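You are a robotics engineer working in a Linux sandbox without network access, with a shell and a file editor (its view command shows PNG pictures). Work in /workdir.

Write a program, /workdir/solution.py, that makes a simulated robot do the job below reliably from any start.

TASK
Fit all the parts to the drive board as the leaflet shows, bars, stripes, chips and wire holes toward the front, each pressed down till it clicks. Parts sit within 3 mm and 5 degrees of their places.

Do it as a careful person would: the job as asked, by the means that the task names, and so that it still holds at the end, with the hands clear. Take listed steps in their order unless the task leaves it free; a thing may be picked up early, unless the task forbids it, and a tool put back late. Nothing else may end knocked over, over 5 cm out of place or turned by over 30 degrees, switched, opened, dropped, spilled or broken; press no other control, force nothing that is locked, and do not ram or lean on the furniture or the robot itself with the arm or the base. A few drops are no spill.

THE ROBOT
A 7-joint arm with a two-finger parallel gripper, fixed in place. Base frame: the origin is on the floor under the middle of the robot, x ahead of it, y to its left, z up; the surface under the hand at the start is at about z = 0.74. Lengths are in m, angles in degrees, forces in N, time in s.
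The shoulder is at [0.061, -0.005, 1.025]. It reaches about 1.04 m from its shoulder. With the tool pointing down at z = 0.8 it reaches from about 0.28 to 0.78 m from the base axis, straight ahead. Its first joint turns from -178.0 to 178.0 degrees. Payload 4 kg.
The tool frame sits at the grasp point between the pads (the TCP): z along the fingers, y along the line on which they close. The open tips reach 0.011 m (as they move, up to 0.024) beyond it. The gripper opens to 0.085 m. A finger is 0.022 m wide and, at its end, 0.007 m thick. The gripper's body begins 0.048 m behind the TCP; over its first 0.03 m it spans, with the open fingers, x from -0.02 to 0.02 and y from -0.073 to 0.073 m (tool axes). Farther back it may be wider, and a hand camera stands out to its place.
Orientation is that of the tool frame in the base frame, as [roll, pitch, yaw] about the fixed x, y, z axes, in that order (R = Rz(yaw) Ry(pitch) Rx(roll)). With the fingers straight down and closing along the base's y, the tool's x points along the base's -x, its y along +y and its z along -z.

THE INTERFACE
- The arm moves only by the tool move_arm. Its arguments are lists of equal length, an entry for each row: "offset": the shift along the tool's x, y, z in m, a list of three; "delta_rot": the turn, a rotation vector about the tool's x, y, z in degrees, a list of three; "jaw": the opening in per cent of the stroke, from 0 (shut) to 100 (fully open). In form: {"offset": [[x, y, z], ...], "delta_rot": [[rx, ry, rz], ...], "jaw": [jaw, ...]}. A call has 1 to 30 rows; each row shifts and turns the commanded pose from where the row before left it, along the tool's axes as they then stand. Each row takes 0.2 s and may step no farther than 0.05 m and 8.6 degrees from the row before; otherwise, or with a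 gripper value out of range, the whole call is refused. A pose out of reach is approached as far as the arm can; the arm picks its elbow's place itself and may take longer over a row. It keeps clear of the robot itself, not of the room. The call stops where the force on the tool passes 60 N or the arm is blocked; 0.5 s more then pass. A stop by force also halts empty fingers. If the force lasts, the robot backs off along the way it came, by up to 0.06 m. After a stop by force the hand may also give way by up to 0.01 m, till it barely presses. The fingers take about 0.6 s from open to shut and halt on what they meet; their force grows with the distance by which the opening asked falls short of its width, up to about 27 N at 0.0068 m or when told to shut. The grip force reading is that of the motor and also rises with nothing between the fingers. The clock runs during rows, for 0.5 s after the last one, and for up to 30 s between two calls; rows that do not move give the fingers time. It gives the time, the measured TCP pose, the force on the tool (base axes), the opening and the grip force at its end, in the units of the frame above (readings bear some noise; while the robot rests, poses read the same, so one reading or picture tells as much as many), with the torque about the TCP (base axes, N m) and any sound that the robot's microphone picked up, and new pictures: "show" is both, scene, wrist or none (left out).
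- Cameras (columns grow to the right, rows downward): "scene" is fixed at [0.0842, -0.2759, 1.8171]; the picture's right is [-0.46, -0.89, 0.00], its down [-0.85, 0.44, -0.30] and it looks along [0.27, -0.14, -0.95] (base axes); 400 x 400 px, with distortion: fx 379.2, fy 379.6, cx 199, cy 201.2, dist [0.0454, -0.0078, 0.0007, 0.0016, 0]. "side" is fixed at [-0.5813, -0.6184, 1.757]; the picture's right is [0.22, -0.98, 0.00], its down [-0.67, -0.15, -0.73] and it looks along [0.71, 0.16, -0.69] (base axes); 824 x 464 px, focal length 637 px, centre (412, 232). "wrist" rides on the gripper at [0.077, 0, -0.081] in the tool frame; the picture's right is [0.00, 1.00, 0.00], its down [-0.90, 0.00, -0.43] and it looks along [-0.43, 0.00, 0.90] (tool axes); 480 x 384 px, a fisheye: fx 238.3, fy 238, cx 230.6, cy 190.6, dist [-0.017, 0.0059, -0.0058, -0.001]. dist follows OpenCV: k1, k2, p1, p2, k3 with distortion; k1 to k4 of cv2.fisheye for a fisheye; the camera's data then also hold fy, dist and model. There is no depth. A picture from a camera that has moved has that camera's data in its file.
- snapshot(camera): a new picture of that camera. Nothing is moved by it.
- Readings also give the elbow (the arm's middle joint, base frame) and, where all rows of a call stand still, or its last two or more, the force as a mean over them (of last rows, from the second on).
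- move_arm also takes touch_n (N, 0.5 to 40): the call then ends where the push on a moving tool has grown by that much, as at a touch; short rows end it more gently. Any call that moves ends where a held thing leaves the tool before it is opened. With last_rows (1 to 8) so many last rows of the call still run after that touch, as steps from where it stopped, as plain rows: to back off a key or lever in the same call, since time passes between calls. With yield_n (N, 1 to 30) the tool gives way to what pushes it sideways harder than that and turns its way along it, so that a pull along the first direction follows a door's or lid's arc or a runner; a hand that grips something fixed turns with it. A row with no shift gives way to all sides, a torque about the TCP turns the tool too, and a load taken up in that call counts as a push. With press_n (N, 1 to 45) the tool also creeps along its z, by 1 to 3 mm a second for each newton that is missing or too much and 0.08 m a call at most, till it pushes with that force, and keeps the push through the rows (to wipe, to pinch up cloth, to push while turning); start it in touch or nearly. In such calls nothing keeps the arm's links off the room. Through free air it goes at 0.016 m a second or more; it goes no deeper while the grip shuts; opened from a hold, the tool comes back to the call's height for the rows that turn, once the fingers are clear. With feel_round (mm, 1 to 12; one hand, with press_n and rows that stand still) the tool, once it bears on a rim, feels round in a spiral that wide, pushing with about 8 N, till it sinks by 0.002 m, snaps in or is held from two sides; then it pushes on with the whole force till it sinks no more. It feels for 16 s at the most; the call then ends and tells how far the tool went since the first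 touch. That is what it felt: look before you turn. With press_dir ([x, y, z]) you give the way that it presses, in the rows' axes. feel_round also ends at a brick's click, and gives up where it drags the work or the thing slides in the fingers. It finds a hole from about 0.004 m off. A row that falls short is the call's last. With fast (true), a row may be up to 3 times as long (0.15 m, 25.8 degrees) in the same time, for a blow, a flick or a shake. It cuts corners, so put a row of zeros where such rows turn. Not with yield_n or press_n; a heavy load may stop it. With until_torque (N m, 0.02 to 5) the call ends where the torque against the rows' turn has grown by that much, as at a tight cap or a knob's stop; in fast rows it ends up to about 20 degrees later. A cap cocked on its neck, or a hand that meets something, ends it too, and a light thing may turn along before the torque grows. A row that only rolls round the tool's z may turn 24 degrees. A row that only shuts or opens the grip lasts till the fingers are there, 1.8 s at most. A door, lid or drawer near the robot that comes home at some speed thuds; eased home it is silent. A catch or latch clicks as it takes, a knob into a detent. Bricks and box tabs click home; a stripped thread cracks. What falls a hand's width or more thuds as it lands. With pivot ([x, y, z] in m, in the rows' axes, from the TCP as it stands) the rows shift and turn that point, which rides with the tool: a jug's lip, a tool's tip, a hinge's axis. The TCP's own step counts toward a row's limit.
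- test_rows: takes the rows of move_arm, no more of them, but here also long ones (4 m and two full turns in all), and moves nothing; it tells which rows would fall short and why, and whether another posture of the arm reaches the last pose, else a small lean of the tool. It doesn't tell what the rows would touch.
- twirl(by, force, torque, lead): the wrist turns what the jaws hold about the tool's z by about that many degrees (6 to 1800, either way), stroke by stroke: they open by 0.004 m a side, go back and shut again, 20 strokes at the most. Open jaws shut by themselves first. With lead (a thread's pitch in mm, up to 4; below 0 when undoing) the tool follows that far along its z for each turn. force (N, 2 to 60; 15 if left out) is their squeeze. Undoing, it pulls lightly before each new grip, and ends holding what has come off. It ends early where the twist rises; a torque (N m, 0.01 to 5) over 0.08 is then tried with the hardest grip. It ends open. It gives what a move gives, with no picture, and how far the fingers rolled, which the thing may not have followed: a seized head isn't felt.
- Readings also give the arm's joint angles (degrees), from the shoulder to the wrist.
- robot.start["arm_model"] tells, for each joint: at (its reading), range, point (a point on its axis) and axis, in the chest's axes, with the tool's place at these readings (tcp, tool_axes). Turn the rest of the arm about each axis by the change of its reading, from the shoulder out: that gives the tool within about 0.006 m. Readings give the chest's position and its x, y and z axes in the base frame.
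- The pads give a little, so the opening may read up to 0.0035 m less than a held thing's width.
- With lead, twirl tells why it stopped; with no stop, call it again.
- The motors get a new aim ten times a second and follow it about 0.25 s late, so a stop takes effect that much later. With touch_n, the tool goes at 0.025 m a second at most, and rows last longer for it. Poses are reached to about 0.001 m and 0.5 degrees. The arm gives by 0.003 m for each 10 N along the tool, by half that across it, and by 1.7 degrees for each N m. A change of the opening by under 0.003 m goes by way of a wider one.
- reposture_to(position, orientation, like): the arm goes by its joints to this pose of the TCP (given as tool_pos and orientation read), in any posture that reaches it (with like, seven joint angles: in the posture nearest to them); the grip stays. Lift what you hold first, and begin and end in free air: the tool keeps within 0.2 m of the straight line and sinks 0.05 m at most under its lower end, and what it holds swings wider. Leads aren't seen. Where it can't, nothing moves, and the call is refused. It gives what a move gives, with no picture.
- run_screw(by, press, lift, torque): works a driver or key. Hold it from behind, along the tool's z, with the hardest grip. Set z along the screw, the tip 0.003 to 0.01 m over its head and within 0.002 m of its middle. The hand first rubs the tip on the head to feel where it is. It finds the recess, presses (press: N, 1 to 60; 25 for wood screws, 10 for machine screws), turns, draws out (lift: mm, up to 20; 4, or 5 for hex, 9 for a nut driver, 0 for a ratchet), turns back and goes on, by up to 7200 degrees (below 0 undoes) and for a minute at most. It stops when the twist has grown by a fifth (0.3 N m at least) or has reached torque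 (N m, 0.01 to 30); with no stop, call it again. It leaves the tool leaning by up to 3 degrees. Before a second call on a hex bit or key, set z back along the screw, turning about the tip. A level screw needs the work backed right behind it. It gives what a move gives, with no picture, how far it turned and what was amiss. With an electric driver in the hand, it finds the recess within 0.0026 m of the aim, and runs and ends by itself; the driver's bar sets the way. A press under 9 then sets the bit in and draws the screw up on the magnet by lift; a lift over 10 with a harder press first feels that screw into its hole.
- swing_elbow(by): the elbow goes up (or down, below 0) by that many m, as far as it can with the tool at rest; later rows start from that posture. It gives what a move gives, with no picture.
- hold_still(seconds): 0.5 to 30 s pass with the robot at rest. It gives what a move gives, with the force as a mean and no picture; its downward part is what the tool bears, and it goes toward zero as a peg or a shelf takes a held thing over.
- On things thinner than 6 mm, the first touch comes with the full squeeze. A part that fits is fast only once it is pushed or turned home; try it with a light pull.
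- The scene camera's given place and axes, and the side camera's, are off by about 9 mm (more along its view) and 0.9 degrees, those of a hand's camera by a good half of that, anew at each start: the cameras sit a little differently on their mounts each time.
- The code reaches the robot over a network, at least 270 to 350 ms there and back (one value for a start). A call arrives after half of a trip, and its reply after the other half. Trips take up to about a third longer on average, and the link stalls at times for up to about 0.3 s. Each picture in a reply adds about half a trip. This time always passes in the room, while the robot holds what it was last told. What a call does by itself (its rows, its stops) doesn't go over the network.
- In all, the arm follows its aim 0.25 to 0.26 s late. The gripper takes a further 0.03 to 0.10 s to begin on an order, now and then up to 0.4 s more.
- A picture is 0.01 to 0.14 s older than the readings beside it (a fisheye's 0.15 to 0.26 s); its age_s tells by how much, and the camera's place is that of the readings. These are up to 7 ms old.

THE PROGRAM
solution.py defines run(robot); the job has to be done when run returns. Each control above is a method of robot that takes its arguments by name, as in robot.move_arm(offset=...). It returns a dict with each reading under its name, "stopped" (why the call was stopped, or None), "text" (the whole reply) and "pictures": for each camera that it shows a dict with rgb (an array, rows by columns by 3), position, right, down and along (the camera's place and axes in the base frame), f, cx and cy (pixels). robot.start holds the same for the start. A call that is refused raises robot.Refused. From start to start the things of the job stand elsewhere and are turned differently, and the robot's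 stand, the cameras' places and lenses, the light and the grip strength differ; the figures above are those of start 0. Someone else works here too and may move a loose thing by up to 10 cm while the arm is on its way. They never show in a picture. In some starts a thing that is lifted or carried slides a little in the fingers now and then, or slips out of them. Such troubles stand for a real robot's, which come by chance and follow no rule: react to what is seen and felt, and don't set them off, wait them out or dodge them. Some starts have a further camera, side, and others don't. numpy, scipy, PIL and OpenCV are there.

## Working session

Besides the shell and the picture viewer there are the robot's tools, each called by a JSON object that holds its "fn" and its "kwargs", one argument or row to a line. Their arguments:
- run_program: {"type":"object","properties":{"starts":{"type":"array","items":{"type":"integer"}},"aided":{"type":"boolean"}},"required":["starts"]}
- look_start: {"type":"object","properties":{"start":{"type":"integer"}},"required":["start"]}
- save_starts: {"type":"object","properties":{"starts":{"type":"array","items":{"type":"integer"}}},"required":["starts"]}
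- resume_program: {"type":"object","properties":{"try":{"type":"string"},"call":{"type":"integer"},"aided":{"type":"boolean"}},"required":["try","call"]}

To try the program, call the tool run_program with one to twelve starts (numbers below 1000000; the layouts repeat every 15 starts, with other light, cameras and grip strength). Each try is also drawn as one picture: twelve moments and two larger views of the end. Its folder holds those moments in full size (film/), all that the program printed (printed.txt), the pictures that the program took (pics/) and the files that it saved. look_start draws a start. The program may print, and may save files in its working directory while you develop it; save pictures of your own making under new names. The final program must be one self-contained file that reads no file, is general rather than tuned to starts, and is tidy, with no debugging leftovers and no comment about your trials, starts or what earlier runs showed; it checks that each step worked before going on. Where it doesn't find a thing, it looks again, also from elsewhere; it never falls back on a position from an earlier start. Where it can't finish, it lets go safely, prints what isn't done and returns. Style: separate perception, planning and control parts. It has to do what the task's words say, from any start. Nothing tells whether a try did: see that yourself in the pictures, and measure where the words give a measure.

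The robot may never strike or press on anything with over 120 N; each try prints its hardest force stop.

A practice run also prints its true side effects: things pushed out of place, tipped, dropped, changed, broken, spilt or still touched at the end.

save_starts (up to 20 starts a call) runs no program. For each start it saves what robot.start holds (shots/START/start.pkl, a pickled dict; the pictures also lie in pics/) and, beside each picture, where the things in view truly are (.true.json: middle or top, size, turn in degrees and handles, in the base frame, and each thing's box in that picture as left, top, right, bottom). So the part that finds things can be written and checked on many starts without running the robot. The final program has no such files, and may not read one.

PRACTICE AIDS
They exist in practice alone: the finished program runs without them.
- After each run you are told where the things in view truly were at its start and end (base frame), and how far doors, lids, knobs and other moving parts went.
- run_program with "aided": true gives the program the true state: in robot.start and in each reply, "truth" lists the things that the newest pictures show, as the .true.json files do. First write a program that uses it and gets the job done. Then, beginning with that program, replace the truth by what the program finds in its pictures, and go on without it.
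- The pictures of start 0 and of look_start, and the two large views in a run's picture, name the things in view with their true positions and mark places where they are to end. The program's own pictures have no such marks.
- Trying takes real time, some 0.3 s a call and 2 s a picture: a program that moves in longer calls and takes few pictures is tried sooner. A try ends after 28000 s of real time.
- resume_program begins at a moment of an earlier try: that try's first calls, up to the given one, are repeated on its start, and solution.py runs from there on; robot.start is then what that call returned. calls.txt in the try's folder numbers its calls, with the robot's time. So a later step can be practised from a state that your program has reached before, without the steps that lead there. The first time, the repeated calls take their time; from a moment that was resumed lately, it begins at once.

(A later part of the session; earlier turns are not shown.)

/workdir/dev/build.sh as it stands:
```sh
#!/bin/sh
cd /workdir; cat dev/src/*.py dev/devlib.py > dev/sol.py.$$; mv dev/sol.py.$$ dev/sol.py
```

```bash
cd /workdir; cat dev/src/85_job.py dev/devlib.py dev/x4.py dev/d.py
```

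```text
# =============================================================================
# Control: the job
# =============================================================================

CLOSE, WIDE = 0.14, 0.27
SURVEYS = [[(0.4, -0.17), (0.2, -0.19), (0, -0.19), (-0.2, -0.19), (-0.4, -0.17),
            (-0.38, 0.08), (-0.19, 0.09), (0, 0.09), (0.19, 0.09), (0.38, 0.08)],
           [(0.48, 0.17), (0.28, 0.2), (0.1, 0.02), (-0.1, 0.02), (-0.28, 0.2), (-0.48, 0.13),
            (-0.48, -0.08), (-0.29, -0.05), (-0.3, -0.27), (0, -0.27), (0.3, -0.27), (0.29, -0.05), (0.48, -0.08)]]


class Setback(Exception):
    """A step did not work out; the job looks again and goes on from what it then sees."""


@dataclass
class Load:
    """The part in the hand, with its pose in the tool's frame and its width between the pads."""
    part: Sighting
    grip: np.ndarray
    width: float


class Job:
    def __init__(self, robot):
        self.robot, self.arm = robot, Arm(robot)
        self.kinematics = self.arm.kinematics
        self.camera = inverse(self.arm.pose) @ View(robot.start["pictures"]["wrist"]).given
        self.mount, self.gain = np.eye(4), np.ones(3)
        self.scene = self.load = None
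        self.failed_grasps = []

    # Moving and looking

    def follow(self, goal):
        """Goes to the goal over everything known; False if the arm can't do so from its posture."""
        points = np.vstack(hand_points(round(self.arm.opening, 3)))
        if self.load:
            points = np.vstack([points, carry(self.load.grip, self.load.part.kind.shape.corners)])
        for path in routes(self.kinematics, self.arm.aim, self.arm.joints, goal, self.scene.terrain(), points):
            if self.arm.can_follow(path):
                arrived = self.arm.move(*path[:-1]) and self.arm.move(goal, step=0.02, rest=1)
                self.check_load()
                if not arrived:
                    raise Setback(f"the arm was stopped on its way ({self.arm.stopped})")
                return True
        return False

    def travel(self, goal):
        if not self.follow(goal):
            trace('reposture', self.arm.joints, self.arm.tested[:200])  # DEV
            aloft = self.kinematics.aloft(goal)
            like = self.kinematics.posture(aloft, self.kinematics.posture(goal, self.arm.joints))
            if not (self.follow(self.kinematics.aloft(self.arm.aim)) and self.arm.swing(aloft, like) and self.follow(goal)):
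                raise Setback("the arm finds no way to its goal")
        miss = goal[:3, 3] - self.arm.pose[:3, 3]
        if np.linalg.norm(miss) > 2.5 * MM:
            trace('miss', miss / MM, self.arm.joints)  # DEV
            self.arm.move(goal, rest=3)

    def check_load(self):
        if self.load and (self.arm.opening < 0.5 * self.load.width or self.arm.lost_load):
            load, self.load = self.load, None
            load.part.pose = self.arm.pose @ load.grip
            self.search(load.part)
            raise Setback(f"the {load.part.kind.name} slipped out of the fingers")

    def look(self):
        view = self.arm.look()
        view.pose, view.gain = view.given @ self.mount, self.gain
        balance(view, self.scene.board, self.scene.things())
        keep(view)  # DEV
        return view

    def look_at(self, point, distance, earlier=(), part=None):
        """A picture of a point from a new side, or None if the camera can't get there."""
        things = self.scene.things(without=[part])
        if self.arm.jaw < STROKE:
            self.arm.set_jaw(STROKE)
        for pose in viewpoints(self.kinematics, self.camera, point, distance, things, self.scene.terrain(),
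                               self.arm.aim, earlier)[:3]:
            try:
                self.travel(pose)
            except Setback:
                continue
            return self.look()

    def sweep(self, places, distance):
        views = [self.look_at(carry(self.scene.board, (x, y, 0.02)), distance) for x, y in places]
        return [view for view in views if view]

    # Finding things

    def find_board(self):
        """Finds the board from afar, then measures it and the hand camera's mount from near by."""
        board, _ = locate_board(View(self.robot.start["pictures"]["scene"]), (0.45, 0), 0.6)
        self.scene = Scene(board)
        views = []
        for half in (0.08, 0.25):
            views.append(self.look_at(self.scene.board[:3, 3] + 0.03 * Z, 0.3, views))
            self.scene = Scene(locate_board(views[-1], self.scene.board[:3, 3], half)[0])
            for side, x in ((135, 0.07), (45, -0.07), (-45, 0.07), (-135, -0.07)):
                point = carry(self.scene.board, (x, 0, 0.03))
                rotations = [pointing_down(heading(point - self.kinematics.shoulder) + side, pitch) for pitch in (10, 0, 20, -10)]
                poses = [frame(each, point - each @ (self.camera[:3, 3] + 0.19 * self.camera[:3, 2])) for each in rotations]
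                for pose, strain in zip(poses, self.kinematics.strains(poses)):
                    if strain < 2:
                        self.travel(pose)
                        views.append(self.look())
                        break
            board, mount, share = calibrate(views, self.scene.board, np.eye(4))
            trace('board', board[:3, 3] / MM, heading(board[:3, 0]), mount[:3, 3] / MM, rotvec(mount[:3, :3]), share)  # DEV
            if share > 0.6:
                self.scene, self.mount, self.camera = Scene(board), mount, self.camera @ mount
                return views
        raise Setback("the board is not to be found")

    def survey(self):
        views = self.find_board() + self.sweep(SURVEYS[0], WIDE)
        self.scene.map_furniture(views)
        self.gain = np.median([view.gain for view in views], 0)
        self.update_parts(views)

    def update_parts(self, views):
        """Forgets the parts that the views show to be gone, and adds those that were missing."""
        scene = self.scene
        for part in list(scene.loose):
            things = scene.things(without=[part])
            near = best_views(views, part.middle, things, 2)
            if near and not any(agreement(part.kind, part.pose, view, things).credible for view in near):
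                scene.loose.remove(part)
        missing = [seat.kind for seat in LEAFLET_ORDER if seat not in scene.fitted]
        for part in scene.loose:
            missing.remove(part.kind)
        if missing:
            scene.loose += find_parts(missing, views, scene.things(), scene.terrain())
        trace('parts', len(scene.loose), 'of', 19 - len(scene.fitted), 'sought', [k.name for k in missing][:4])  # DEV

    def search(self, part):
        """Looks round the place where a part has gone missing."""
        if part in self.scene.loose:
            self.scene.loose.remove(part)
        point, views = (*part.middle[:2], BENCH + 0.02), []
        for _ in range(3):
            views += filter(None, [self.look_at(np.array(point), 0.23, views)])
        self.update_parts(views)

    def candidates(self, kind):
        """The loose parts of a kind; the bench is searched if none is known."""
        for places in (*SURVEYS, None):
            found = [part for part in self.scene.loose if part.kind is kind]
            if found or places is None:
                return found
            self.update_parts(self.sweep(places, WIDE if places is SURVEYS[0] else 0.22))

    def refit(self, part, views):
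        """Updates a part from close views, the newest last; raises a setback if it has gone."""
        things, terrain = self.scene.things(without=[part]), self.scene.terrain(without=[part])
        if len(views) > 1 and not agreement(part.kind, part.pose, views[-1], things).credible:
            del views[:-1]
        sighting = fit_part(part.kind, views[-4:], part.middle, things, terrain, part.pose)
        trace('see', part.kind.name, len(views), describe(sighting, part, self.scene))  # DEV
        if not (sighting and sighting.credible):
            self.search(part)
            raise Setback(f"the {part.kind.name} is not where it was")
        part.__dict__.update(sighting.__dict__)

    def inspect(self, part):
        """Close views of a part, till its pose is beyond doubt."""
        views = []
        for _ in range(5):
            views += filter(None, [self.look_at(part.middle, CLOSE, views, part)])
            self.refit(part, views)
            if len(views) > 1 and part.certain:
                break
        return views

    # Handling parts

    def pick(self, transfer, views):
        arm, part = self.arm, transfer.part
        planned = part.pose
        arm.set_jaw(transfer.width + 2 * transfer.pick_gap)
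        self.failed_grasps.append(part.pose @ transfer.grasp)
        self.travel(part.pose @ transfer.grasp @ frame(None, -0.045 * Z))
        views.append(self.look())
        self.refit(part, views)
        change = min((apart(planned @ transfer.grasp, pose @ transfer.grasp) for pose in [part.pose]), key=lambda each: each[1])
        if len(views) < 2 or change[0] > 3 * MM or change[1] > 6:
            self.failed_grasps.pop()
            raise Setback(f"the {part.kind.name} lies otherwise than it seemed")
        tool = part.pose @ transfer.grasp
        arm.move(tool @ frame(None, -0.035 * Z), step=0.01)
        arm.move(tool @ frame(None, -0.008 * Z), step=0.005, touch_n=3) and arm.move(tool, step=0.002, touch_n=3)
        short = np.linalg.norm(tool[:3, 3] - arm.pose[:3, 3])
        trace('grasp', arm.stopped, (arm.pose[:3, 3] - tool[:3, 3]) / MM, arm.force)  # DEV
        if arm.stopped:
            if short > 2.5 * MM:
                self.withdraw()
                raise Setback(f"a finger touched something on the way to the {part.kind.name}")
            arm.move(shifted(arm.aim, 0.8 * MM * Z))
        arm.set_jaw(0)
        trace('closed', round(arm.opening / MM, 1), transfer.width / MM, arm.force, arm.reply['gripper_force'])  # DEV
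        if arm.opening < 0.5 * transfer.width or (not transfer.rough and abs(arm.opening - transfer.width) > 3.6 * MM):
            arm.set_jaw(max(arm.opening, transfer.width) + 2 * transfer.pick_gap)
            self.withdraw()
            raise Setback(f"the fingers missed the {part.kind.name}")
        grip = inverse(transfer.grasp)
        grip[::2, 3] = (inverse(arm.pose) @ part.pose)[::2, 3]
        self.scene.loose.remove(part)
        self.load = Load(part, grip, arm.opening if transfer.rough else transfer.width)
        arm.move(shifted(arm.aim, 0.016 * Z), step=0.008)
        self.check_load()

    def withdraw(self):
        self.arm.move(self.arm.aim @ frame(None, -0.03 * Z), step=0.01)

    def look_at_load(self):
        """Measures the part's place in the fingers anew."""
        load, view = self.load, self.look()
        sighting = locate_held(view, load.part.kind, view.tool @ load.grip, self.scene.things())
        if sighting.credible:
            load.grip = inverse(view.tool) @ sighting.pose
        return view, sighting.credible

    def relax(self):
        """Backs off till the tool barely presses."""
        for _ in range(3):
            self.arm.move(rest=2)
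            if self.arm.force[2] < 2.0:
                break
            self.arm.move(shifted(self.arm.aim, Z * self.arm.force[2] * 0.35 * MM))

    def release(self, gap):
        self.arm.set_jaw(self.arm.opening + 2 * gap)
        self.load = None

    def put_down(self, transfer):
        arm, load = self.arm, self.load
        hover = shifted(transfer.goal, (load.part.kind.pin_length + 0.015) * Z)
        self.travel(hover @ inverse(load.grip))
        if not transfer.rough:
            self.look_at_load()
        tool = transfer.goal @ inverse(load.grip)
        arm.move(shifted(tool, 0.016 * Z), step=0.01)
        arm.move(shifted(tool, 0.004 * Z), step=0.004, touch_n=2) and arm.move(shifted(tool, -0.004 * Z), step=0.0012, touch_n=2)
        trace('put', arm.stopped, (arm.pose[:3, 3] - tool[:3, 3]) / MM, arm.force)  # DEV
        self.relax()
        load.part.pose = arm.pose @ load.grip
        self.scene.loose.append(load.part)
        self.release(transfer.drop_gap)
        self.withdraw()
        self.failed_grasps.clear()

    def insert(self, transfer, seat):
        """Sets the held part into its socket and presses it till it clicks."""
        arm, load, kind = self.arm, self.load, seat.kind
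        for attempt in range(3):
            self.travel(shifted(transfer.goal, (kind.pin_length + 0.014) * Z) @ inverse(load.grip))
            view, _ = self.look_at_load()
            things = [*self.scene.parts(), (kind.shape, view.tool @ load.grip)]
            board = fit_edges([view], BOARD, self.scene.board, (0.001, 0.001, 0.0003, 0.001, 0.001, 0.003), (3, 2, 1.5), things)[0]
            trace('board seen', offset(board, self.scene.board, np.eye(3), seat.pose[:3, 3]))  # DEV
            goal = board @ inverse(self.scene.board) @ transfer.goal
            tool = goal @ inverse(load.grip)
            arm.move(shifted(tool, (kind.pin_length + 0.003) * Z), step=0.006, rest=1)
            arm.sounds.clear()
            arm.move(tool, step=0.0015, touch_n=4)
            trace('down', arm.stopped, (arm.pose[:3, 3] - tool[:3, 3]) / MM, arm.force, arm.sounds)  # DEV
            arm.press(18, feel_round=3)
            trace('pressed', arm.stopped, (arm.pose[:3, 3] - tool[:3, 3]) / MM, arm.force, arm.sounds, extra(arm.reply))  # DEV
            self.check_load()
            self.relax()
            trace('relaxed', (arm.pose[:3, 3] - tool[:3, 3]) / MM, arm.force)  # DEV
            if arm.sounds or arm.pose[2, 3] - tool[2, 3] < 0.4 * kind.pin_length:
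                self.release(transfer.drop_gap)
                arm.move(shifted(arm.aim, 0.03 * Z), step=0.01)
                return
            arm.move(shifted(arm.aim, 0.012 * Z), step=0.006)
        raise Setback(f"the {kind.name} does not go into its socket")

    def put_aside(self):
        """Empties the hand on a free spot."""
        load = self.load
        load.part.pose = self.arm.pose @ load.grip
        self.put_down(way_down(self.scene, self.kinematics, load.part, load.grip, load.width))

    def fit(self, seat):
        """Brings a part to its seat, with as many moves and new tries as that takes; False if it can't."""
        self.failed_grasps.clear()
        for _ in range(12):
            try:
                if self.load:
                    self.put_aside()
                parts = self.candidates(seat.kind)
                if not parts:
                    return False
                part = parts[0]
                if len(parts) > 1:
                    part = min(parts, key=lambda each: Planner(self.scene, self.kinematics, each, seat).direct().cost)
                views = self.inspect(part)
                transfer = Planner(self.scene, self.kinematics, part, seat, self.failed_grasps).best()
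                if np.isinf(transfer.cost):
                    part = obstacle(self.scene, self.kinematics, part, seat)
                    if part is None:
                        return False
                    views = self.inspect(part)
                    transfer = Planner(self.scene, self.kinematics, part, seat).aside()
                trace('plan', describe_transfer(transfer))  # DEV
                self.pick(transfer, views)
                if not transfer.final:
                    self.put_down(transfer)
                    continue
                self.insert(transfer, seat)
                self.scene.fitted.append(seat)
                return True
            except Setback as setback:
                print(f"Setback: {setback}.")
        return False


# ---- dev only ----
import pickle, time, os, re, json
np.set_printoptions(suppress=True, linewidth=200, precision=1)
KEPT = []
JOB = None
def trace(*a):
    t = JOB.arm.reply['t'] if JOB else 0
    with open('trace.txt', 'a') as f: print('%6.1f c%d v%d' % (t, CALLS[0], len(KEPT) - 1), *[round(x, 2) if isinstance(x, float) else x for x in a], file=f)
def keep(view):
    if JOB is None: return
    d = dict(view.__dict__); d['rgb'] = view.rgb.astype(np.uint8)
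    d['scene'] = scene_state(JOB); KEPT.append(0)
    os.makedirs('views', exist_ok=True); pickle.dump(d, open('views/%03d.pkl' % (len(KEPT) - 1), 'wb'))
def scene_state(job):
    s = job.scene
    return dict(board=s.board, trays=s.trays, tall=[(None if sh is LEAFLET else sh.solids[0].corners, p) for sh, p in s.tall],
                loose=[(p.kind.name, p.pose) for p in s.loose], fitted=[LEAFLET_ORDER.index(x) for x in s.fitted],
                load=job.load and (job.load.part.kind.name, job.load.grip, job.load.width))
def offset(a, b, axes, about):
    return '%s%s' % ((carry(a, about) - carry(b, about)) @ axes / MM, rotvec(a[:3, :3] @ b[:3, :3].T) @ axes)
def describe(s, part, scene):
    if s is None: return None
    return 'at %s tilt %.0f%s col %.2f edge %.2f top %.0f front %.0f moved %s' % (np.round(carry(inverse(scene.board), s.middle) / MM), angle_between(s.pose[:3, 2], Z),
        ' flat' * s.flat, s.colour, s.edges, s.sure_of_top, s.sure_of_front, offset(s.pose, part.pose, np.eye(3), s.kind.shape.middle))
def describe_transfer(t):
    lean = lambda T: angle_between(T[:3, 2], -Z) * (1 if T[2, 0] > 0 else -1)
    return '%s %s w%.0f lean %.0f>%.0f gaps %.1f %.1f cost %.1f %s' % (t.part.kind.name, 'rough' if t.rough else 'xyz'[np.abs(t.grasp[:3, 1]).argmax()], t.width / MM,
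        lean(t.part.pose @ t.grasp), lean(t.goal @ t.grasp), t.pick_gap / MM, t.drop_gap / MM, t.cost, 'FINAL' * int(t.final))
USUAL = ('t', 'tool_pos', 'orientation', 'force', 'wrist_torque', 'grip_width', 'gripper_force', 'joint angles', 'elbow', 'chest position', 'chest axes', 'mean force')
def extra(reply): return [l for l in reply['text'].splitlines() if l.split(':')[0] not in USUAL]
CALLS = [0]
class Counted:
    def __init__(s, r): s.r = r; s.start = r.start; s.Refused = r.Refused
    def __getattr__(s, n):
        def call(**k):
            CALLS[0] += 1
            reply = getattr(s.r, n)(**k)
            with open('replies.txt', 'a') as f: print(CALLS[0], n, {a: (b if a not in ('offset', 'delta_rot', 'jaw') else len(b)) for a, b in k.items()}, reply['text'].replace('\n', ' | '), file=f)
            return reply
        return call
_print = print
def print(*a, **k):
    if 'file' not in k: trace('>>', *a)
    _print(*a, **k)
def save_state(job, name):
    pickle.dump(dict(scene_state(job), bare=job.scene.bare, mount=job.mount, camera=job.camera, gain=job.gain, calls=CALLS[0], start={k: v for k, v in job.robot.start.items()},
                     aim=job.arm.aim, jaw=job.arm.jaw), open(name, 'wb'))
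def make_scene(d):
    kinds = {s.kind.name: s.kind for s in LEAFLET_ORDER}
    tall = [(LEAFLET if c is None else Shape([Solid(c[:len(c) // 2, :2] / MM, 0, 330, 'clutter')]), p) for c, p in d['tall']]
    s = Scene(d['board'], d['trays'], tall, d.get('bare'), [Sighting(kinds[n], p, 0, 1, 1) for n, p in d['loose']], [LEAFLET_ORDER[i] for i in d['fitted']])
    s.ground = Terrain(s.board).adding(s.furniture)
    return s

def run(robot):
    global JOB
    JOB = job = Job(Counted(robot))
    job.survey()
    for n, seat in enumerate(LEAFLET_ORDER[:NPARTS]):
        save_state(job, 'state%02d.pkl' % n)
        trace('=====', n, seat.kind.name, 'cpu %.0f' % time.process_time())
        if not job.fit(seat):
            print('not done', seat.kind.name); break
    job.travel(job.kinematics.aloft(job.arm.aim))
    job.look_at(job.scene.board[:3, 3], 0.22)
NPARTS = 5
import sys,pickle,time; sys.path.insert(0,'/workdir/dev')
import os; os.system('sh /workdir/dev/build.sh')
from sol import *
from mont import mont
np.set_printoptions(suppress=True,linewidth=170,precision=3)
def rpy(o): return Rotation.from_euler('xyz',o,degrees=True).as_matrix()
H12=frame(Rotation.from_rotvec([0.42,0.44,0.25],degrees=True).as_matrix(),np.array([-0.52,1.89,0.62])*MM)
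B12=frame(turn(Z,-90),(0.557,0.0897,0.74))
def load(p): return pickle.load(open(f'/workdir/runs/{p}/log.pkl','rb'))
def mkview(l,H=H12):
    v=View(l['pictures']['wrist'],frame(rpy(l['orientation']),l['tool_pos']),l['grip_width']); v.pose=v.given@H; return v
def save(n,im): cv2.imwrite(f'/workdir/v/{n}.png',np.clip(im,0,255).astype(np.uint8)[...,::-1])
def rect(v,P,xr,yr,z,res):
    xs=np.arange(xr[0],xr[1],res); ys=np.arange(yr[1],yr[0],-res); A,Bb=np.meshgrid(xs,ys)
    p=carry(P,np.stack([A,Bb,A*0+z],-1)*MM); uv=v.project(p); return v.sample(uv),v.contains(uv)
class Virt:
    def __init__(s,v,P,half=0.032,n=384):
        z=unit(P-v.eye); x=np.cross(z,Z)
        if np.linalg.norm(x)<0.2: x=-v.pose[:3,0]+z*(z@v.pose[:3,0])
        x=unit(x); y=np.cross(z,x); g=np.linspace(-half,half,n); A,Bb=np.meshgrid(g,g)
        s.im=np.ascontiguousarray(np.clip(v.sample(v.project(P+A[...,None]*x+Bb[...,None]*y)),0,255).astype(np.uint8))
        s.v,s.P,s.x,s.y,s.z,s.half,s.n=v,P,x,y,z,half,n
    def px(s,Q):
        d=Q-s.v.eye; Q=s.v.eye+d*(np.linalg.norm(s.P-s.v.eye)/(d@s.z))[:,None]-s.P
        return (np.stack([Q@s.x,Q@s.y],1)/s.half+1)/2*(s.n-1)
    def dots(s,Q,c=(255,0,255),r=1):
        for p in s.px(Q):
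            if np.abs(p).max()<1e4: cv2.circle(s.im,(int(p[0]*16),int(p[1]*16)),int(r*16),c,-1,cv2.LINE_AA,4)
        return s
    def shape(s,sh,pose,c=(255,0,255)):
        i,_=visible_edges(s.v,sh,pose); return s.dots(carry(pose,sh.edges[0][i]),c)
    def text(s,t): cv2.putText(s.im,t,(3,14),0,0.45,(255,255,0),1,cv2.LINE_AA); return s
import glob,json
def survey_log(i): return load(os.path.basename(glob.glob(f'/workdir/runs/009_start{i}')[0] if i<8 else f'010_start{i}'))
def truth(i): return json.load(open(f'/workdir/shots/{i}/pics/000_scene.true.json'))['things']
CAL=pickle.load(open('/workdir/v/cal.pkl','rb'))
def survey(i):
    B,M=CAL[i]; return B,[mkview(l,M) for l in survey_log(i) if l['tag']!='scene']
def mosaic(V,B,xr,yr,z,res):
    xs=np.arange(xr[0],xr[1],res); ys=np.arange(yr[1],yr[0],-res); A,Bb=np.meshgrid(xs,ys)
    p=carry(B,np.stack([A,Bb,A*0+z],-1)*MM); best=np.zeros(A.shape); im=np.zeros(A.shape+(3,),np.float32)
    for v in V:
        uv=v.project(p); small=p[::6,::6]; ok=v.shows(small.reshape(-1,3)).reshape(small.shape[:2])
        ok=cv2.resize(cv2.erode(ok.astype(np.uint8),np.ones((3,3))),A.shape[::-1],interpolation=0)
        d=v.eye-p; r=np.linalg.norm(d,axis=-1); q=ok*(d[...,2]/r)**4/r
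        m=q>best; im[m]=v.sample(uv)[m]; best[m]=q[m]
    return im
FURN=pickle.load(open('/workdir/v/furn.pkl','rb'))
KINDS={s.kind.name:s.kind for s in LEAFLET_ORDER}
TN={'three-way connector':'3-way connector','two-way connector':'2-way connector','four-way connector':'4-way connector','cube relay':'relay'}
def world(i):
    B,V=survey(i); T,Lf=FURN[i]; things=[(BOARD,B),*[(TRAYS[k],T[k]) for k in T],(LEAFLET,Lf)]
    for v in V: balance(v,B,things)
    return B,V,things
def tr(i): return [(KINDS[TN.get(t['name'],t['name'])],t) for t in truth(i)]
def errs(kind,p,t):
    tilt=angle_between(p[:3,2],Z); yaw=heading(p[:3,0]); per=180 if kind.symmetric else 360
    return np.linalg.norm(carry(p,kind.shape.middle)-t['centre'])*1000,tilt-t.get('tilt',0),(yaw-t['yaw']+per/2)%per-per/2
def scene_of(i):
    F=pickle.load(open('/workdir/v/found.pkl','rb')); B,V=survey(i); sc=Scene(B); sc.map_furniture(V)
    sc.loose=[Sighting(KINDS[f[0]],f[1],0,f[2],f[3]) for f in F[i][0]]
    return sc,Kinematics(pickle.load(open(f'/workdir/shots/{i}/start.pkl','rb'))),V
def kept(run,n):
    d=pickle.load(open('/workdir/runs/%s/views/%03d.pkl'%(run,n),'rb')); v=View.__new__(View); v.__dict__.update(d); v.rgb=v.rgb.astype(np.float32); return v
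```

```bash
cd /workdir; ls runs; cut -c1-230 runs/012_start7/trace.txt
```

```text
002_start3
003_start12
004_start12
005_start12
006_start12
007_start12
008_start10
008_start7
009_start0
009_start1
009_start2
009_start3
009_start4
009_start5
009_start6
009_start7
010_start10
010_start11
010_start12
010_start13
010_start14
010_start8
010_start9
011_start12
012_start12
012_start7
  38.2 c20 v3 miss [-2.2 -1.3  1.3] [  42.3   49.5   30.4   71.4  -16.    71.1 -126.1]
  40.9 c22 v4 board [558.8 139.3 740. ] -89.89 [0.2 1.8 1.4] [0.1 0.1 0.3] 0.89
  47.9 c25 v4 miss [ 0.6 -2.8  0.1] [ -8.   22.2  33.8 107.   -4.4  49.  -56.6]
  71.0 c42 v8 miss [-1.8  0.   1.9] [  62.7   44.7   13.3   63.2   -9.7   73.  -141.8]
  78.3 c47 v9 miss [-2.6 -1.3  1.4] [  40.4   59.4   14.1   35.2  -18.5   78.6 -139.7]
  95.7 c60 v12 miss [ 0.4  2.1 -1.9] [ -5.   47.2   8.7  57.1  -6.6  76.2 -52.5]
 103.7 c66 v14 parts 19 of 19 sought ['film capacitor', 'film capacitor', 'red fuse', 'blue fuse']
 103.7 c66 v14 ===== 0 film capacitor cpu 56
 140.2 c69 v14 miss [-1.7  2.2  1.8] [ 22.3  64.8  -2.9  44.7   3.   70.6 -31.8]
 142.8 c71 v15 see film capacitor 1 at [-129.  134.    7.] tilt 90 flat col 0.83 edge 0.81 top 114 front inf moved [-0.5 -0.3  0.1][-0.   0.   0.8]
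 151.1 c75 v16 see film capacitor 2 at [-129.  134.    7.] tilt 90 flat col 0.81 edge 0.70 top 414 front inf moved [-0.  -0.1 -0. ][ 0.  -0.   0.2]
 151.1 c75 v16 plan film capacitor x w32 lean 0>-0 gaps 6.0 6.0 cost 6.5 
 162.0 c80 v17 see film capacitor 3 at [-129.  134.    7.] tilt 90 flat col 0.81 edge 0.76 top 875 front inf moved [-0.   0.1  0.1][-0.  0. -0.]
 167.0 c83 v17 grasp None [ 1.1 -0.4 -0.5] [ 0.2 -0.4  0.6]
 168.6 c84 v17 closed 32.1 32.0 [0.2 0.2 1.6] 29.9
 178.4 c88 v17 miss [ 2.1  0.7 -1.9] [-57.7  42.3 -19.3 100.4  20.2  40.6  67.7]
 181.0 c90 v18 held (7416, np.float64(0.67), np.float64(0.52), '[-0.6 -0.1 -0.6][ 0.1 -0.1 -0.2]') (8138, np.float64(0.79), np.float64(0.8), '[-4.1  1.1  2.9][ 0.4 -3.4 -0.1]')
 185.8 c93 v18 put stopped in row 5: the force on the tool changed by as much as was asked; the commanded pose now lies on the row's line, as far along as the tool got [-0.7 -0.5  0.8] [-0.5  0.   1.2]
 196.5 c101 v19 see film capacitor 1 at [ 476. -171.    7.] tilt 90 flat col 0.82 edge 0.80 top 57 front inf moved [ 0.3 -1.3 -0.9][ 0.1 -0.1 -0.1]
 203.9 c105 v20 see film capacitor 2 at [ 476. -171.    7.] tilt 90 flat col 0.76 edge 0.81 top 182 front inf moved [-0.2 -0.1 -0.2][-0.  0. -0.]
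 210.6 c109 v21 see film capacitor 3 at [ 476. -171.    7.] tilt 90 flat col 0.74 edge 0.77 top 599 front inf moved [-0.1 -0.  -0.1][ 0.  -0.  -0.4]
 210.6 c109 v21 plan film capacitor x w32 lean 60>-30 gaps 6.0 6.0 cost 2.6 FINAL
 218.8 c114 v22 see film capacitor 4 at [ 476. -171.    7.] tilt 90 flat col 0.73 edge 0.76 top 356 front inf moved [-0.  -0.1  0. ][-0.   0.  -0.1]
 224.2 c117 v22 grasp None [ 0.2  1.2 -0.9] [0.5 0.6 0.6]
 225.9 c118 v22 closed 32.4 32.0 [-0.1 -0.   0.3] 29.9
 235.4 c123 v23 held (-1058, np.float64(-0.1), np.float64(0.0), '[0. 0. 0.][0. 0. 0.]') (-355, np.float64(-0.04), np.float64(0.0), '[-1.5 -0.   1.5][0. 6. 0.]')
 235.4 c123 v23 board seen [ 0.5 -0.1  0.3][-0. -0.  0.]
 239.1 c125 v23 down stopped in row 6: the force on the tool changed by as much as was asked; the commanded pose now lies on the row's line, as far along as the tool got [-0.1  0.6  7.4] [ 0.6 -0.6 -0.2] []
 244.8 c126 v23 pressed stopped in row 3: it sank and bears again, or is held from two sides; the commanded pose is now the measured one [-0.8  1.3  0. ] [-0.3 -0.4  8.2] ['heard: snap'] ["joints allow a turn about the tool's z of
 246.1 c127 v23 relaxed [-0.8  1.3  0. ] [-0.6 -0.2  0.4]
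 249.3 c129 v23 ===== 1 film capacitor cpu 60
 257.7 c134 v24 see film capacitor 1 at [420.  -3.   7.] tilt 90 flat col 0.65 edge 0.76 top 483 front inf moved [-0.8  0.7 -0.2][-0.   0.  -0.1]
 262.7 c137 v24 miss [ 1.1 -1.7  1.6] [-95.7  77.9 -54.2  94.2 -10.9  33.5 111.2]
 265.3 c139 v25 see film capacitor 2 at [420.  -3.   7.] tilt 90 flat col 0.74 edge 0.76 top 693 front inf moved [ 0.1 -0.   0. ][ 0.  -0.   0.3]
 265.3 c139 v25 plan film capacitor x w32 lean 0>-0 gaps 6.0 6.0 cost 8.4 
 274.0 c144 v26 see film capacitor 3 at [420.  -3.   7.] tilt 90 flat col 0.69 edge 0.76 top 334 front inf moved [-0.  -0.1 -0. ][-0.   0.  -0.1]
 279.4 c147 v26 grasp None [ 0.2 -0.3 -0.9] [-0.2 -0.8 -0.2]
 281.0 c148 v26 closed 32.0 32.0 [-0.1 -0.1  0.2] 29.4
 288.0 c153 v27 held (7784, np.float64(0.69), np.float64(0.51), '[-0.4  0.1 -0.1][-0.   0.1  0. ]') (8699, np.float64(0.82), np.float64(0.83), '[-3.5  1.   3.2][ 0.1 -2.5 -0. ]')
 292.6 c156 v27 put stopped in row 5: the force on the tool changed by as much as was asked; the commanded pose now lies on the row's line, as far along as the tool got [ 0.  -0.1  0.2] [0.1 0.7 0.4]
 302.7 c164 v28 see film capacitor 1 at [ 475. -170.    7.] tilt 90 flat col 0.84 edge 0.62 top 306 front inf moved [ 0.7 -0.9 -0.3][-0.1  0.3  0.4]
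 310.2 c168 v29 see film capacitor 2 at [ 476. -170.    7.] tilt 90 flat col 0.80 edge 0.79 top 483 front inf moved [-0.4 -0.3 -0.2][-0.   0.  -0.4]
 310.2 c168 v29 plan film capacitor x w32 lean 53>-38 gaps 6.0 2.5 cost 5.6 FINAL
 318.7 c173 v30 see film capacitor 3 at [ 476. -170.    7.] tilt 90 flat col 0.79 edge 0.84 top 428 front inf moved [ 0.1  0.1 -0.1][ 0.  -0.   0.5]
 323.7 c176 v30 grasp None [ 0.3  0.7 -1.2] [-0.6  0.9 -0.1]
 325.3 c177 v30 closed 32.0 32.0 [-0.1 -0.2 -0.3] 29.6
 333.9 c181 v30 miss [ 1.9 -1.4  2.6] [  -6.6   36.8  -28.8  132.9  -45.   -34.3 -142.9]
 336.5 c183 v31 held (-909, np.float64(-0.13), np.float64(0.6), '[-0.3 -0.4  0.8][-0.4 -1.8 -0.1]') (-960, np.float64(-0.15), np.float64(0.77), '[-0.9 -0.4  1.3][-0.4  3.   0.1]')
 336.5 c183 v31 board seen [-1.1  0.1  0.5][-0.1 -0.1  0.1]
 339.8 c185 v31 down stopped in row 4: the force on the tool changed by as much as was asked; the commanded pose now lies on the row's line, as far along as the tool got [-2.2  0.9  7.2] [ 0.3 -0.6  0.3] []
 344.0 c186 v31 pressed stopped in row 3: it sank and bears again, or is held from two sides; the commanded pose is now the measured one [-1.   0.9 -0.3] [-1.6 -0.8  8.4] ['heard: snap'] ["joints allow a turn about the tool's z of
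 345.2 c187 v31 relaxed [-1.   0.9 -0.3] [0.7 0.  0.5]
 348.4 c189 v31 ===== 2 red fuse cpu 63
 363.7 c195 v32 see red fuse 1 at [114. 103.   3.] tilt 97 col 0.78 edge 0.83 top 958 front inf moved [ 1.  -0.5 -3.7][177.4  -0.4 -26.2]
 375.2 c200 v33 see red fuse 2 at [113. 101.   7.] tilt 100 col 0.59 edge 0.79 top 1930 front inf moved [-1.5  1.   3.4][177.6  -1.9 -26.8]
 375.2 c200 v33 plan red fuse x w28 lean -3>8 gaps 6.0 6.0 cost 8.1 
 385.2 c205 v34 see red fuse 3 at [113. 101.   7.] tilt 99 col 0.59 edge 0.80 top 3191 front inf moved [-0.1 -0.1  0.1][ 0.9 -1.2  0.4]
 390.1 c208 v34 grasp None [-1.   0.3 -1.3] [ 0.  -0.6 -0.1]
 391.8 c209 v34 closed 29.0 28.0 [ 0.4 -0.1  0.2] 30.8
 400.8 c214 v35 held (4945, np.float64(0.56), np.float64(0.74), '[-1.2 -0.9 -0.9][ 0.2  0.4 -0.4]') (5119, np.float64(0.58), np.float64(0.78), '[-1.6 -1.  -0.6][ 0.6  2.5 -0.5]')
 405.9 c217 v35 put stopped in row 6: the force on the tool changed by as much as was asked; the commanded pose now lies on the row's line, as far along as the tool got [ 1.3 -1.   1.1] [-0.9 -0.7 -0.1]
 416.3 c225 v36 see red fuse 1 at [ 469. -164.    4.] tilt 90 flat col 0.78 edge 0.86 top 2425 front inf moved [ 0.  -0.4 -1.1][ 0.3  0.  -0.6]
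 423.8 c229 v37 see red fuse 2 at [ 469. -164.    4.] tilt 90 flat col 0.69 edge 0.82 top 4923 front inf moved [ 0.1  0.1 -0.1][-0.  0. -0.]
 423.8 c229 v37 plan red fuse x w28 lean 60>-30 gaps 6.0 6.0 cost 3.8 FINAL
 433.1 c234 v38 see red fuse 3 at [ 469. -164.    4.] tilt 90 flat col 0.68 edge 0.83 top 6108 front inf moved [-0.  0. -0.][ 0.  -0.   0.1]
 438.4 c237 v38 grasp None [-1.9  1.2 -1.1] [ 0.5  1.  -0.1]
 440.0 c238 v38 closed 28.7 28.0 [ 0.1  0.  -0.1] 30.3
 447.5 c242 v38 miss [-0.5 -2.2  2.8] [  3.3  59.6 -18.3  60.8   7.2  90.5 -18.6]
 450.2 c244 v39 held (-4199, np.float64(-0.53), np.float64(0.63), '[0.5 0.5 0.3][ 0.   0.7 -0.2]') (-2197, np.float64(-0.41), np.float64(0.0), '[-7.5  0.   3. ][  0. -36.   0.]')
 450.2 c244 v39 board seen [ 1.  -0.1  0.5][-0.1 -0.2  0. ]
 453.6 c246 v39 down stopped in row 5: the force on the tool changed by as much as was asked; the commanded pose now lies on the row's line, as far along as the tool got [ 0.3  1.  11.8] [-0.4  0.5  0.6] []
 459.3 c247 v39 pressed stopped in row 3: it sank and bears again, or is held from two sides; the commanded pose is now the measured one [-0.4  0.5  0.2] [-0.1  0.5  8.3] ['heard: snap'] ["joints allow a turn about the tool's z of
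 460.5 c248 v39 relaxed [-0.4  0.5  0.2] [-0.2  0.3  0.8]
 463.7 c250 v39 ===== 3 blue fuse cpu 67
 471.5 c254 v39 miss [-0.9 -0.6 -3.1] [ 55.7  54.4 -11.   69.3  10.4  57.2 -67.8]
 474.1 c256 v40 see blue fuse 1 at [-390. -196.    4.] tilt 90 flat col 0.76 edge 0.83 top 2635 front inf moved [ 0.2  0.8 -0. ][-0.  0. -0.]
 481.7 c260 v41 see blue fuse 2 at [-390. -196.    4.] tilt 90 flat col 0.79 edge 0.77 top 5369 front inf moved [ 0.1 -0.   0. ][ 0.  -0.  -0.3]
 481.7 c260 v41 plan blue fuse x w28 lean 0>-0 gaps 6.0 6.0 cost 9.2 
 490.7 c265 v42 see blue fuse 3 at [-390. -196.    4.] tilt 90 flat col 0.77 edge 0.80 top 7256 front inf moved [-0. -0. -0.][-0.  0.  0.]
 496.1 c268 v42 grasp None [-0.2  0.8  1.2] [ 0.5  0.5 -0.4]
 497.9 c269 v42 closed 28.8 28.0 [ 0.  -0.1  0.1] 30.1
 510.5 c274 v42 miss [-2.2 -1.7  1.3] [-34.1  41.1  16.6 100.8 -16.6  40.7 -70.8]
 513.1 c276 v43 held (5007, np.float64(0.57), np.float64(0.8), '[-0.6 -1.2  0. ][0.  1.4 0.4]') (4906, np.float64(0.57), np.float64(0.76), '[-1.9 -1.   1.7][0.2 0.3 0.6]')
 517.9 c279 v43 put stopped in row 5: the force on the tool changed by as much as was asked; the commanded pose now lies on the row's line, as far along as the tool got [1.6 0.3 0.1] [-0.5 -0.4 -0.3]
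 528.6 c287 v44 see blue fuse 1 at [ 468. -163.    4.] tilt 90 flat col 0.77 edge 0.77 top 2489 front inf moved [-0.3 -0.1 -0.1][-0.1 -0.2  0.2]
 536.0 c291 v45 see blue fuse 2 at [ 468. -163.    4.] tilt 90 flat col 0.71 edge 0.78 top 5284 front inf moved [ 0.1 -0.1 -0.1][-0.  0. -0.]
 536.0 c291 v45 plan blue fuse x w28 lean 52>-38 gaps 6.0 2.5 cost 5.3 FINAL
 544.5 c296 v46 see blue fuse 3 at [ 468. -163.    4.] tilt 90 flat col 0.73 edge 0.81 top 6940 front inf moved [ 0.1 -0.1  0. ][ 0.  -0.   0.3]
 549.5 c299 v46 grasp None [0.3 1.3 0.3] [-0.2 -0.2  0. ]
 551.1 c300 v46 closed 28.8 28.0 [ 0.1 -0.1  0.1] 30.0
 558.7 c304 v46 miss [ 3.7 -1.4  0.5] [  0.9  64.3 -16.3  53.6   7.2 100.1 -13.8]
 561.3 c306 v47 held (-4508, np.float64(-0.56), np.float64(0.0), '[0. 0. 0.][0. 0. 0.]') (-2623, np.float64(-0.5), np.float64(0.0), '[-9.  0.  3.][  0. -42.  -0.]')
 561.3 c306 v47 board seen [1.  0.1 0.5][-0.  -0.1 -0.1]
 565.4 c308 v47 down stopped in row 8: the force on the tool changed by as much as was asked; the commanded pose now lies on the row's line, as far along as the tool got [-2.4  1.2  6.9] [ 0.9  0.  -1.6] []
 574.3 c309 v47 pressed stopped in row 3: it sank and bears again, or is held from two sides; the commanded pose is now the measured one [-3.6  1.4 -0.7] [1.3 0.  7.5] ['heard: snap'] ["joints allow a turn about the tool's z of: [
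 575.5 c310 v47 relaxed [-3.5  1.4 -0.7] [-0.3  0.6 -2.5]
 578.9 c312 v47 ===== 4 orange fuse cpu 70
 585.5 c316 v47 miss [-1.4 -1.1 -3.1] [-33.8  32.2 -13.2 124.   19.5  35.7   7. ]
 588.2 c318 v48 see orange fuse 1 at [ 281. -233.    4.] tilt 90 flat col 0.52 edge 0.83 top 2612 front inf moved [ 0.   0.6 -0.2][-0.   0.  -0.1]
 594.8 c322 v49 see orange fuse 2 at [ 281. -233.    4.] tilt 90 flat col 0.56 edge 0.84 top 5223 front inf moved [-0.   0.1 -0. ][ 0.  -0.  -0.1]
 594.8 c322 v49 plan orange fuse x w28 lean -8>-8 gaps 6.0 6.0 cost 9.4 
 603.1 c327 v50 see orange fuse 3 at [ 281. -233.    4.] tilt 90 flat col 0.62 edge 0.86 top 7473 front inf moved [0. 0. 0.][-0.   0.   0.2]
 608.1 c330 v50 grasp None [ 1.3 -1.6  2. ] [-0.8  0.3 -0.4]
 609.7 c331 v50 closed 28.3 28.0 [ 0.1 -0.2  0.1] 29.7
 617.4 c336 v51 held (3273, np.float64(0.41), np.float64(0.62), '[-0.7  1.3  0.1][-0.4  3.5 -0.7]') (4110, np.float64(0.49), np.float64(0.81), '[-3.8  1.2  3. ][ 0.2 -4.  -0.2]')
 622.9 c339 v51 put stopped in row 7: the force on the tool changed by as much as was asked; the commanded pose now lies on the row's line, as far along as the tool got [ 0.1 -0.8 -1.4] [ 0.   0.4 -0.2]
 633.1 c347 v52 see orange fuse 1 at [ 468. -163.    4.] tilt 90 flat col 0.76 edge 0.67 top 2155 front inf moved [1.2 0.9 1.3][ 0.2 -0.1  0.3]
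 640.6 c351 v53 see orange fuse 2 at [ 467. -162.    4.] tilt 90 flat col 0.70 edge 0.78 top 5100 front inf moved [0.4 0.6 0.1][-0.   0.  -0.3]
 640.6 c351 v53 plan orange fuse x w28 lean 52>-38 gaps 6.0 2.5 cost 5.3 FINAL
 649.4 c355 v53 miss [-2.4 -4.5  1.6] [-103.8   77.5  -58.2   80.3   10.9   65.   107.3]
 652.0 c357 v54 see orange fuse 3 at [ 467. -162.    4.] tilt 90 flat col 0.70 edge 0.83 top 6646 front inf moved [ 0.  0. -0.][ 0.  -0.   0.1]
 657.4 c360 v54 grasp None [ 1.4  1.1 -1.7] [-1.4 -0.3  0. ]
 659.0 c361 v54 closed 29.1 28.0 [-0.  0. -0.] 29.6
 667.4 c366 v55 held (-4779, np.float64(-0.58), np.float64(0.0), '[0. 0. 0.][0. 0. 0.]') (-3033, np.float64(-0.53), np.float64(0.0), '[-7.5 -0.   1.5][ -0. -42.   0.]')
 667.4 c366 v55 board seen [0.4 0.4 0.2][ 0.1  0.  -0.2]
 670.8 c368 v55 down stopped in row 4: the force on the tool changed by as much as was asked; the commanded pose now lies on the row's line, as far along as the tool got [ 1.9  0.6 11.9] [0.5 0.5 1.7] []
 676.0 c369 v55 pressed stopped in row 3: it sank and bears again, or is held from two sides; the commanded pose is now the measured one [0.1 0.6 0.1] [ 0.2 -0.   8. ] ['heard: snap'] ["joints allow a turn about the tool's z of: [
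 677.2 c370 v55 relaxed [0.1 0.6 0.1] [-0.6  0.2  0.5]
```

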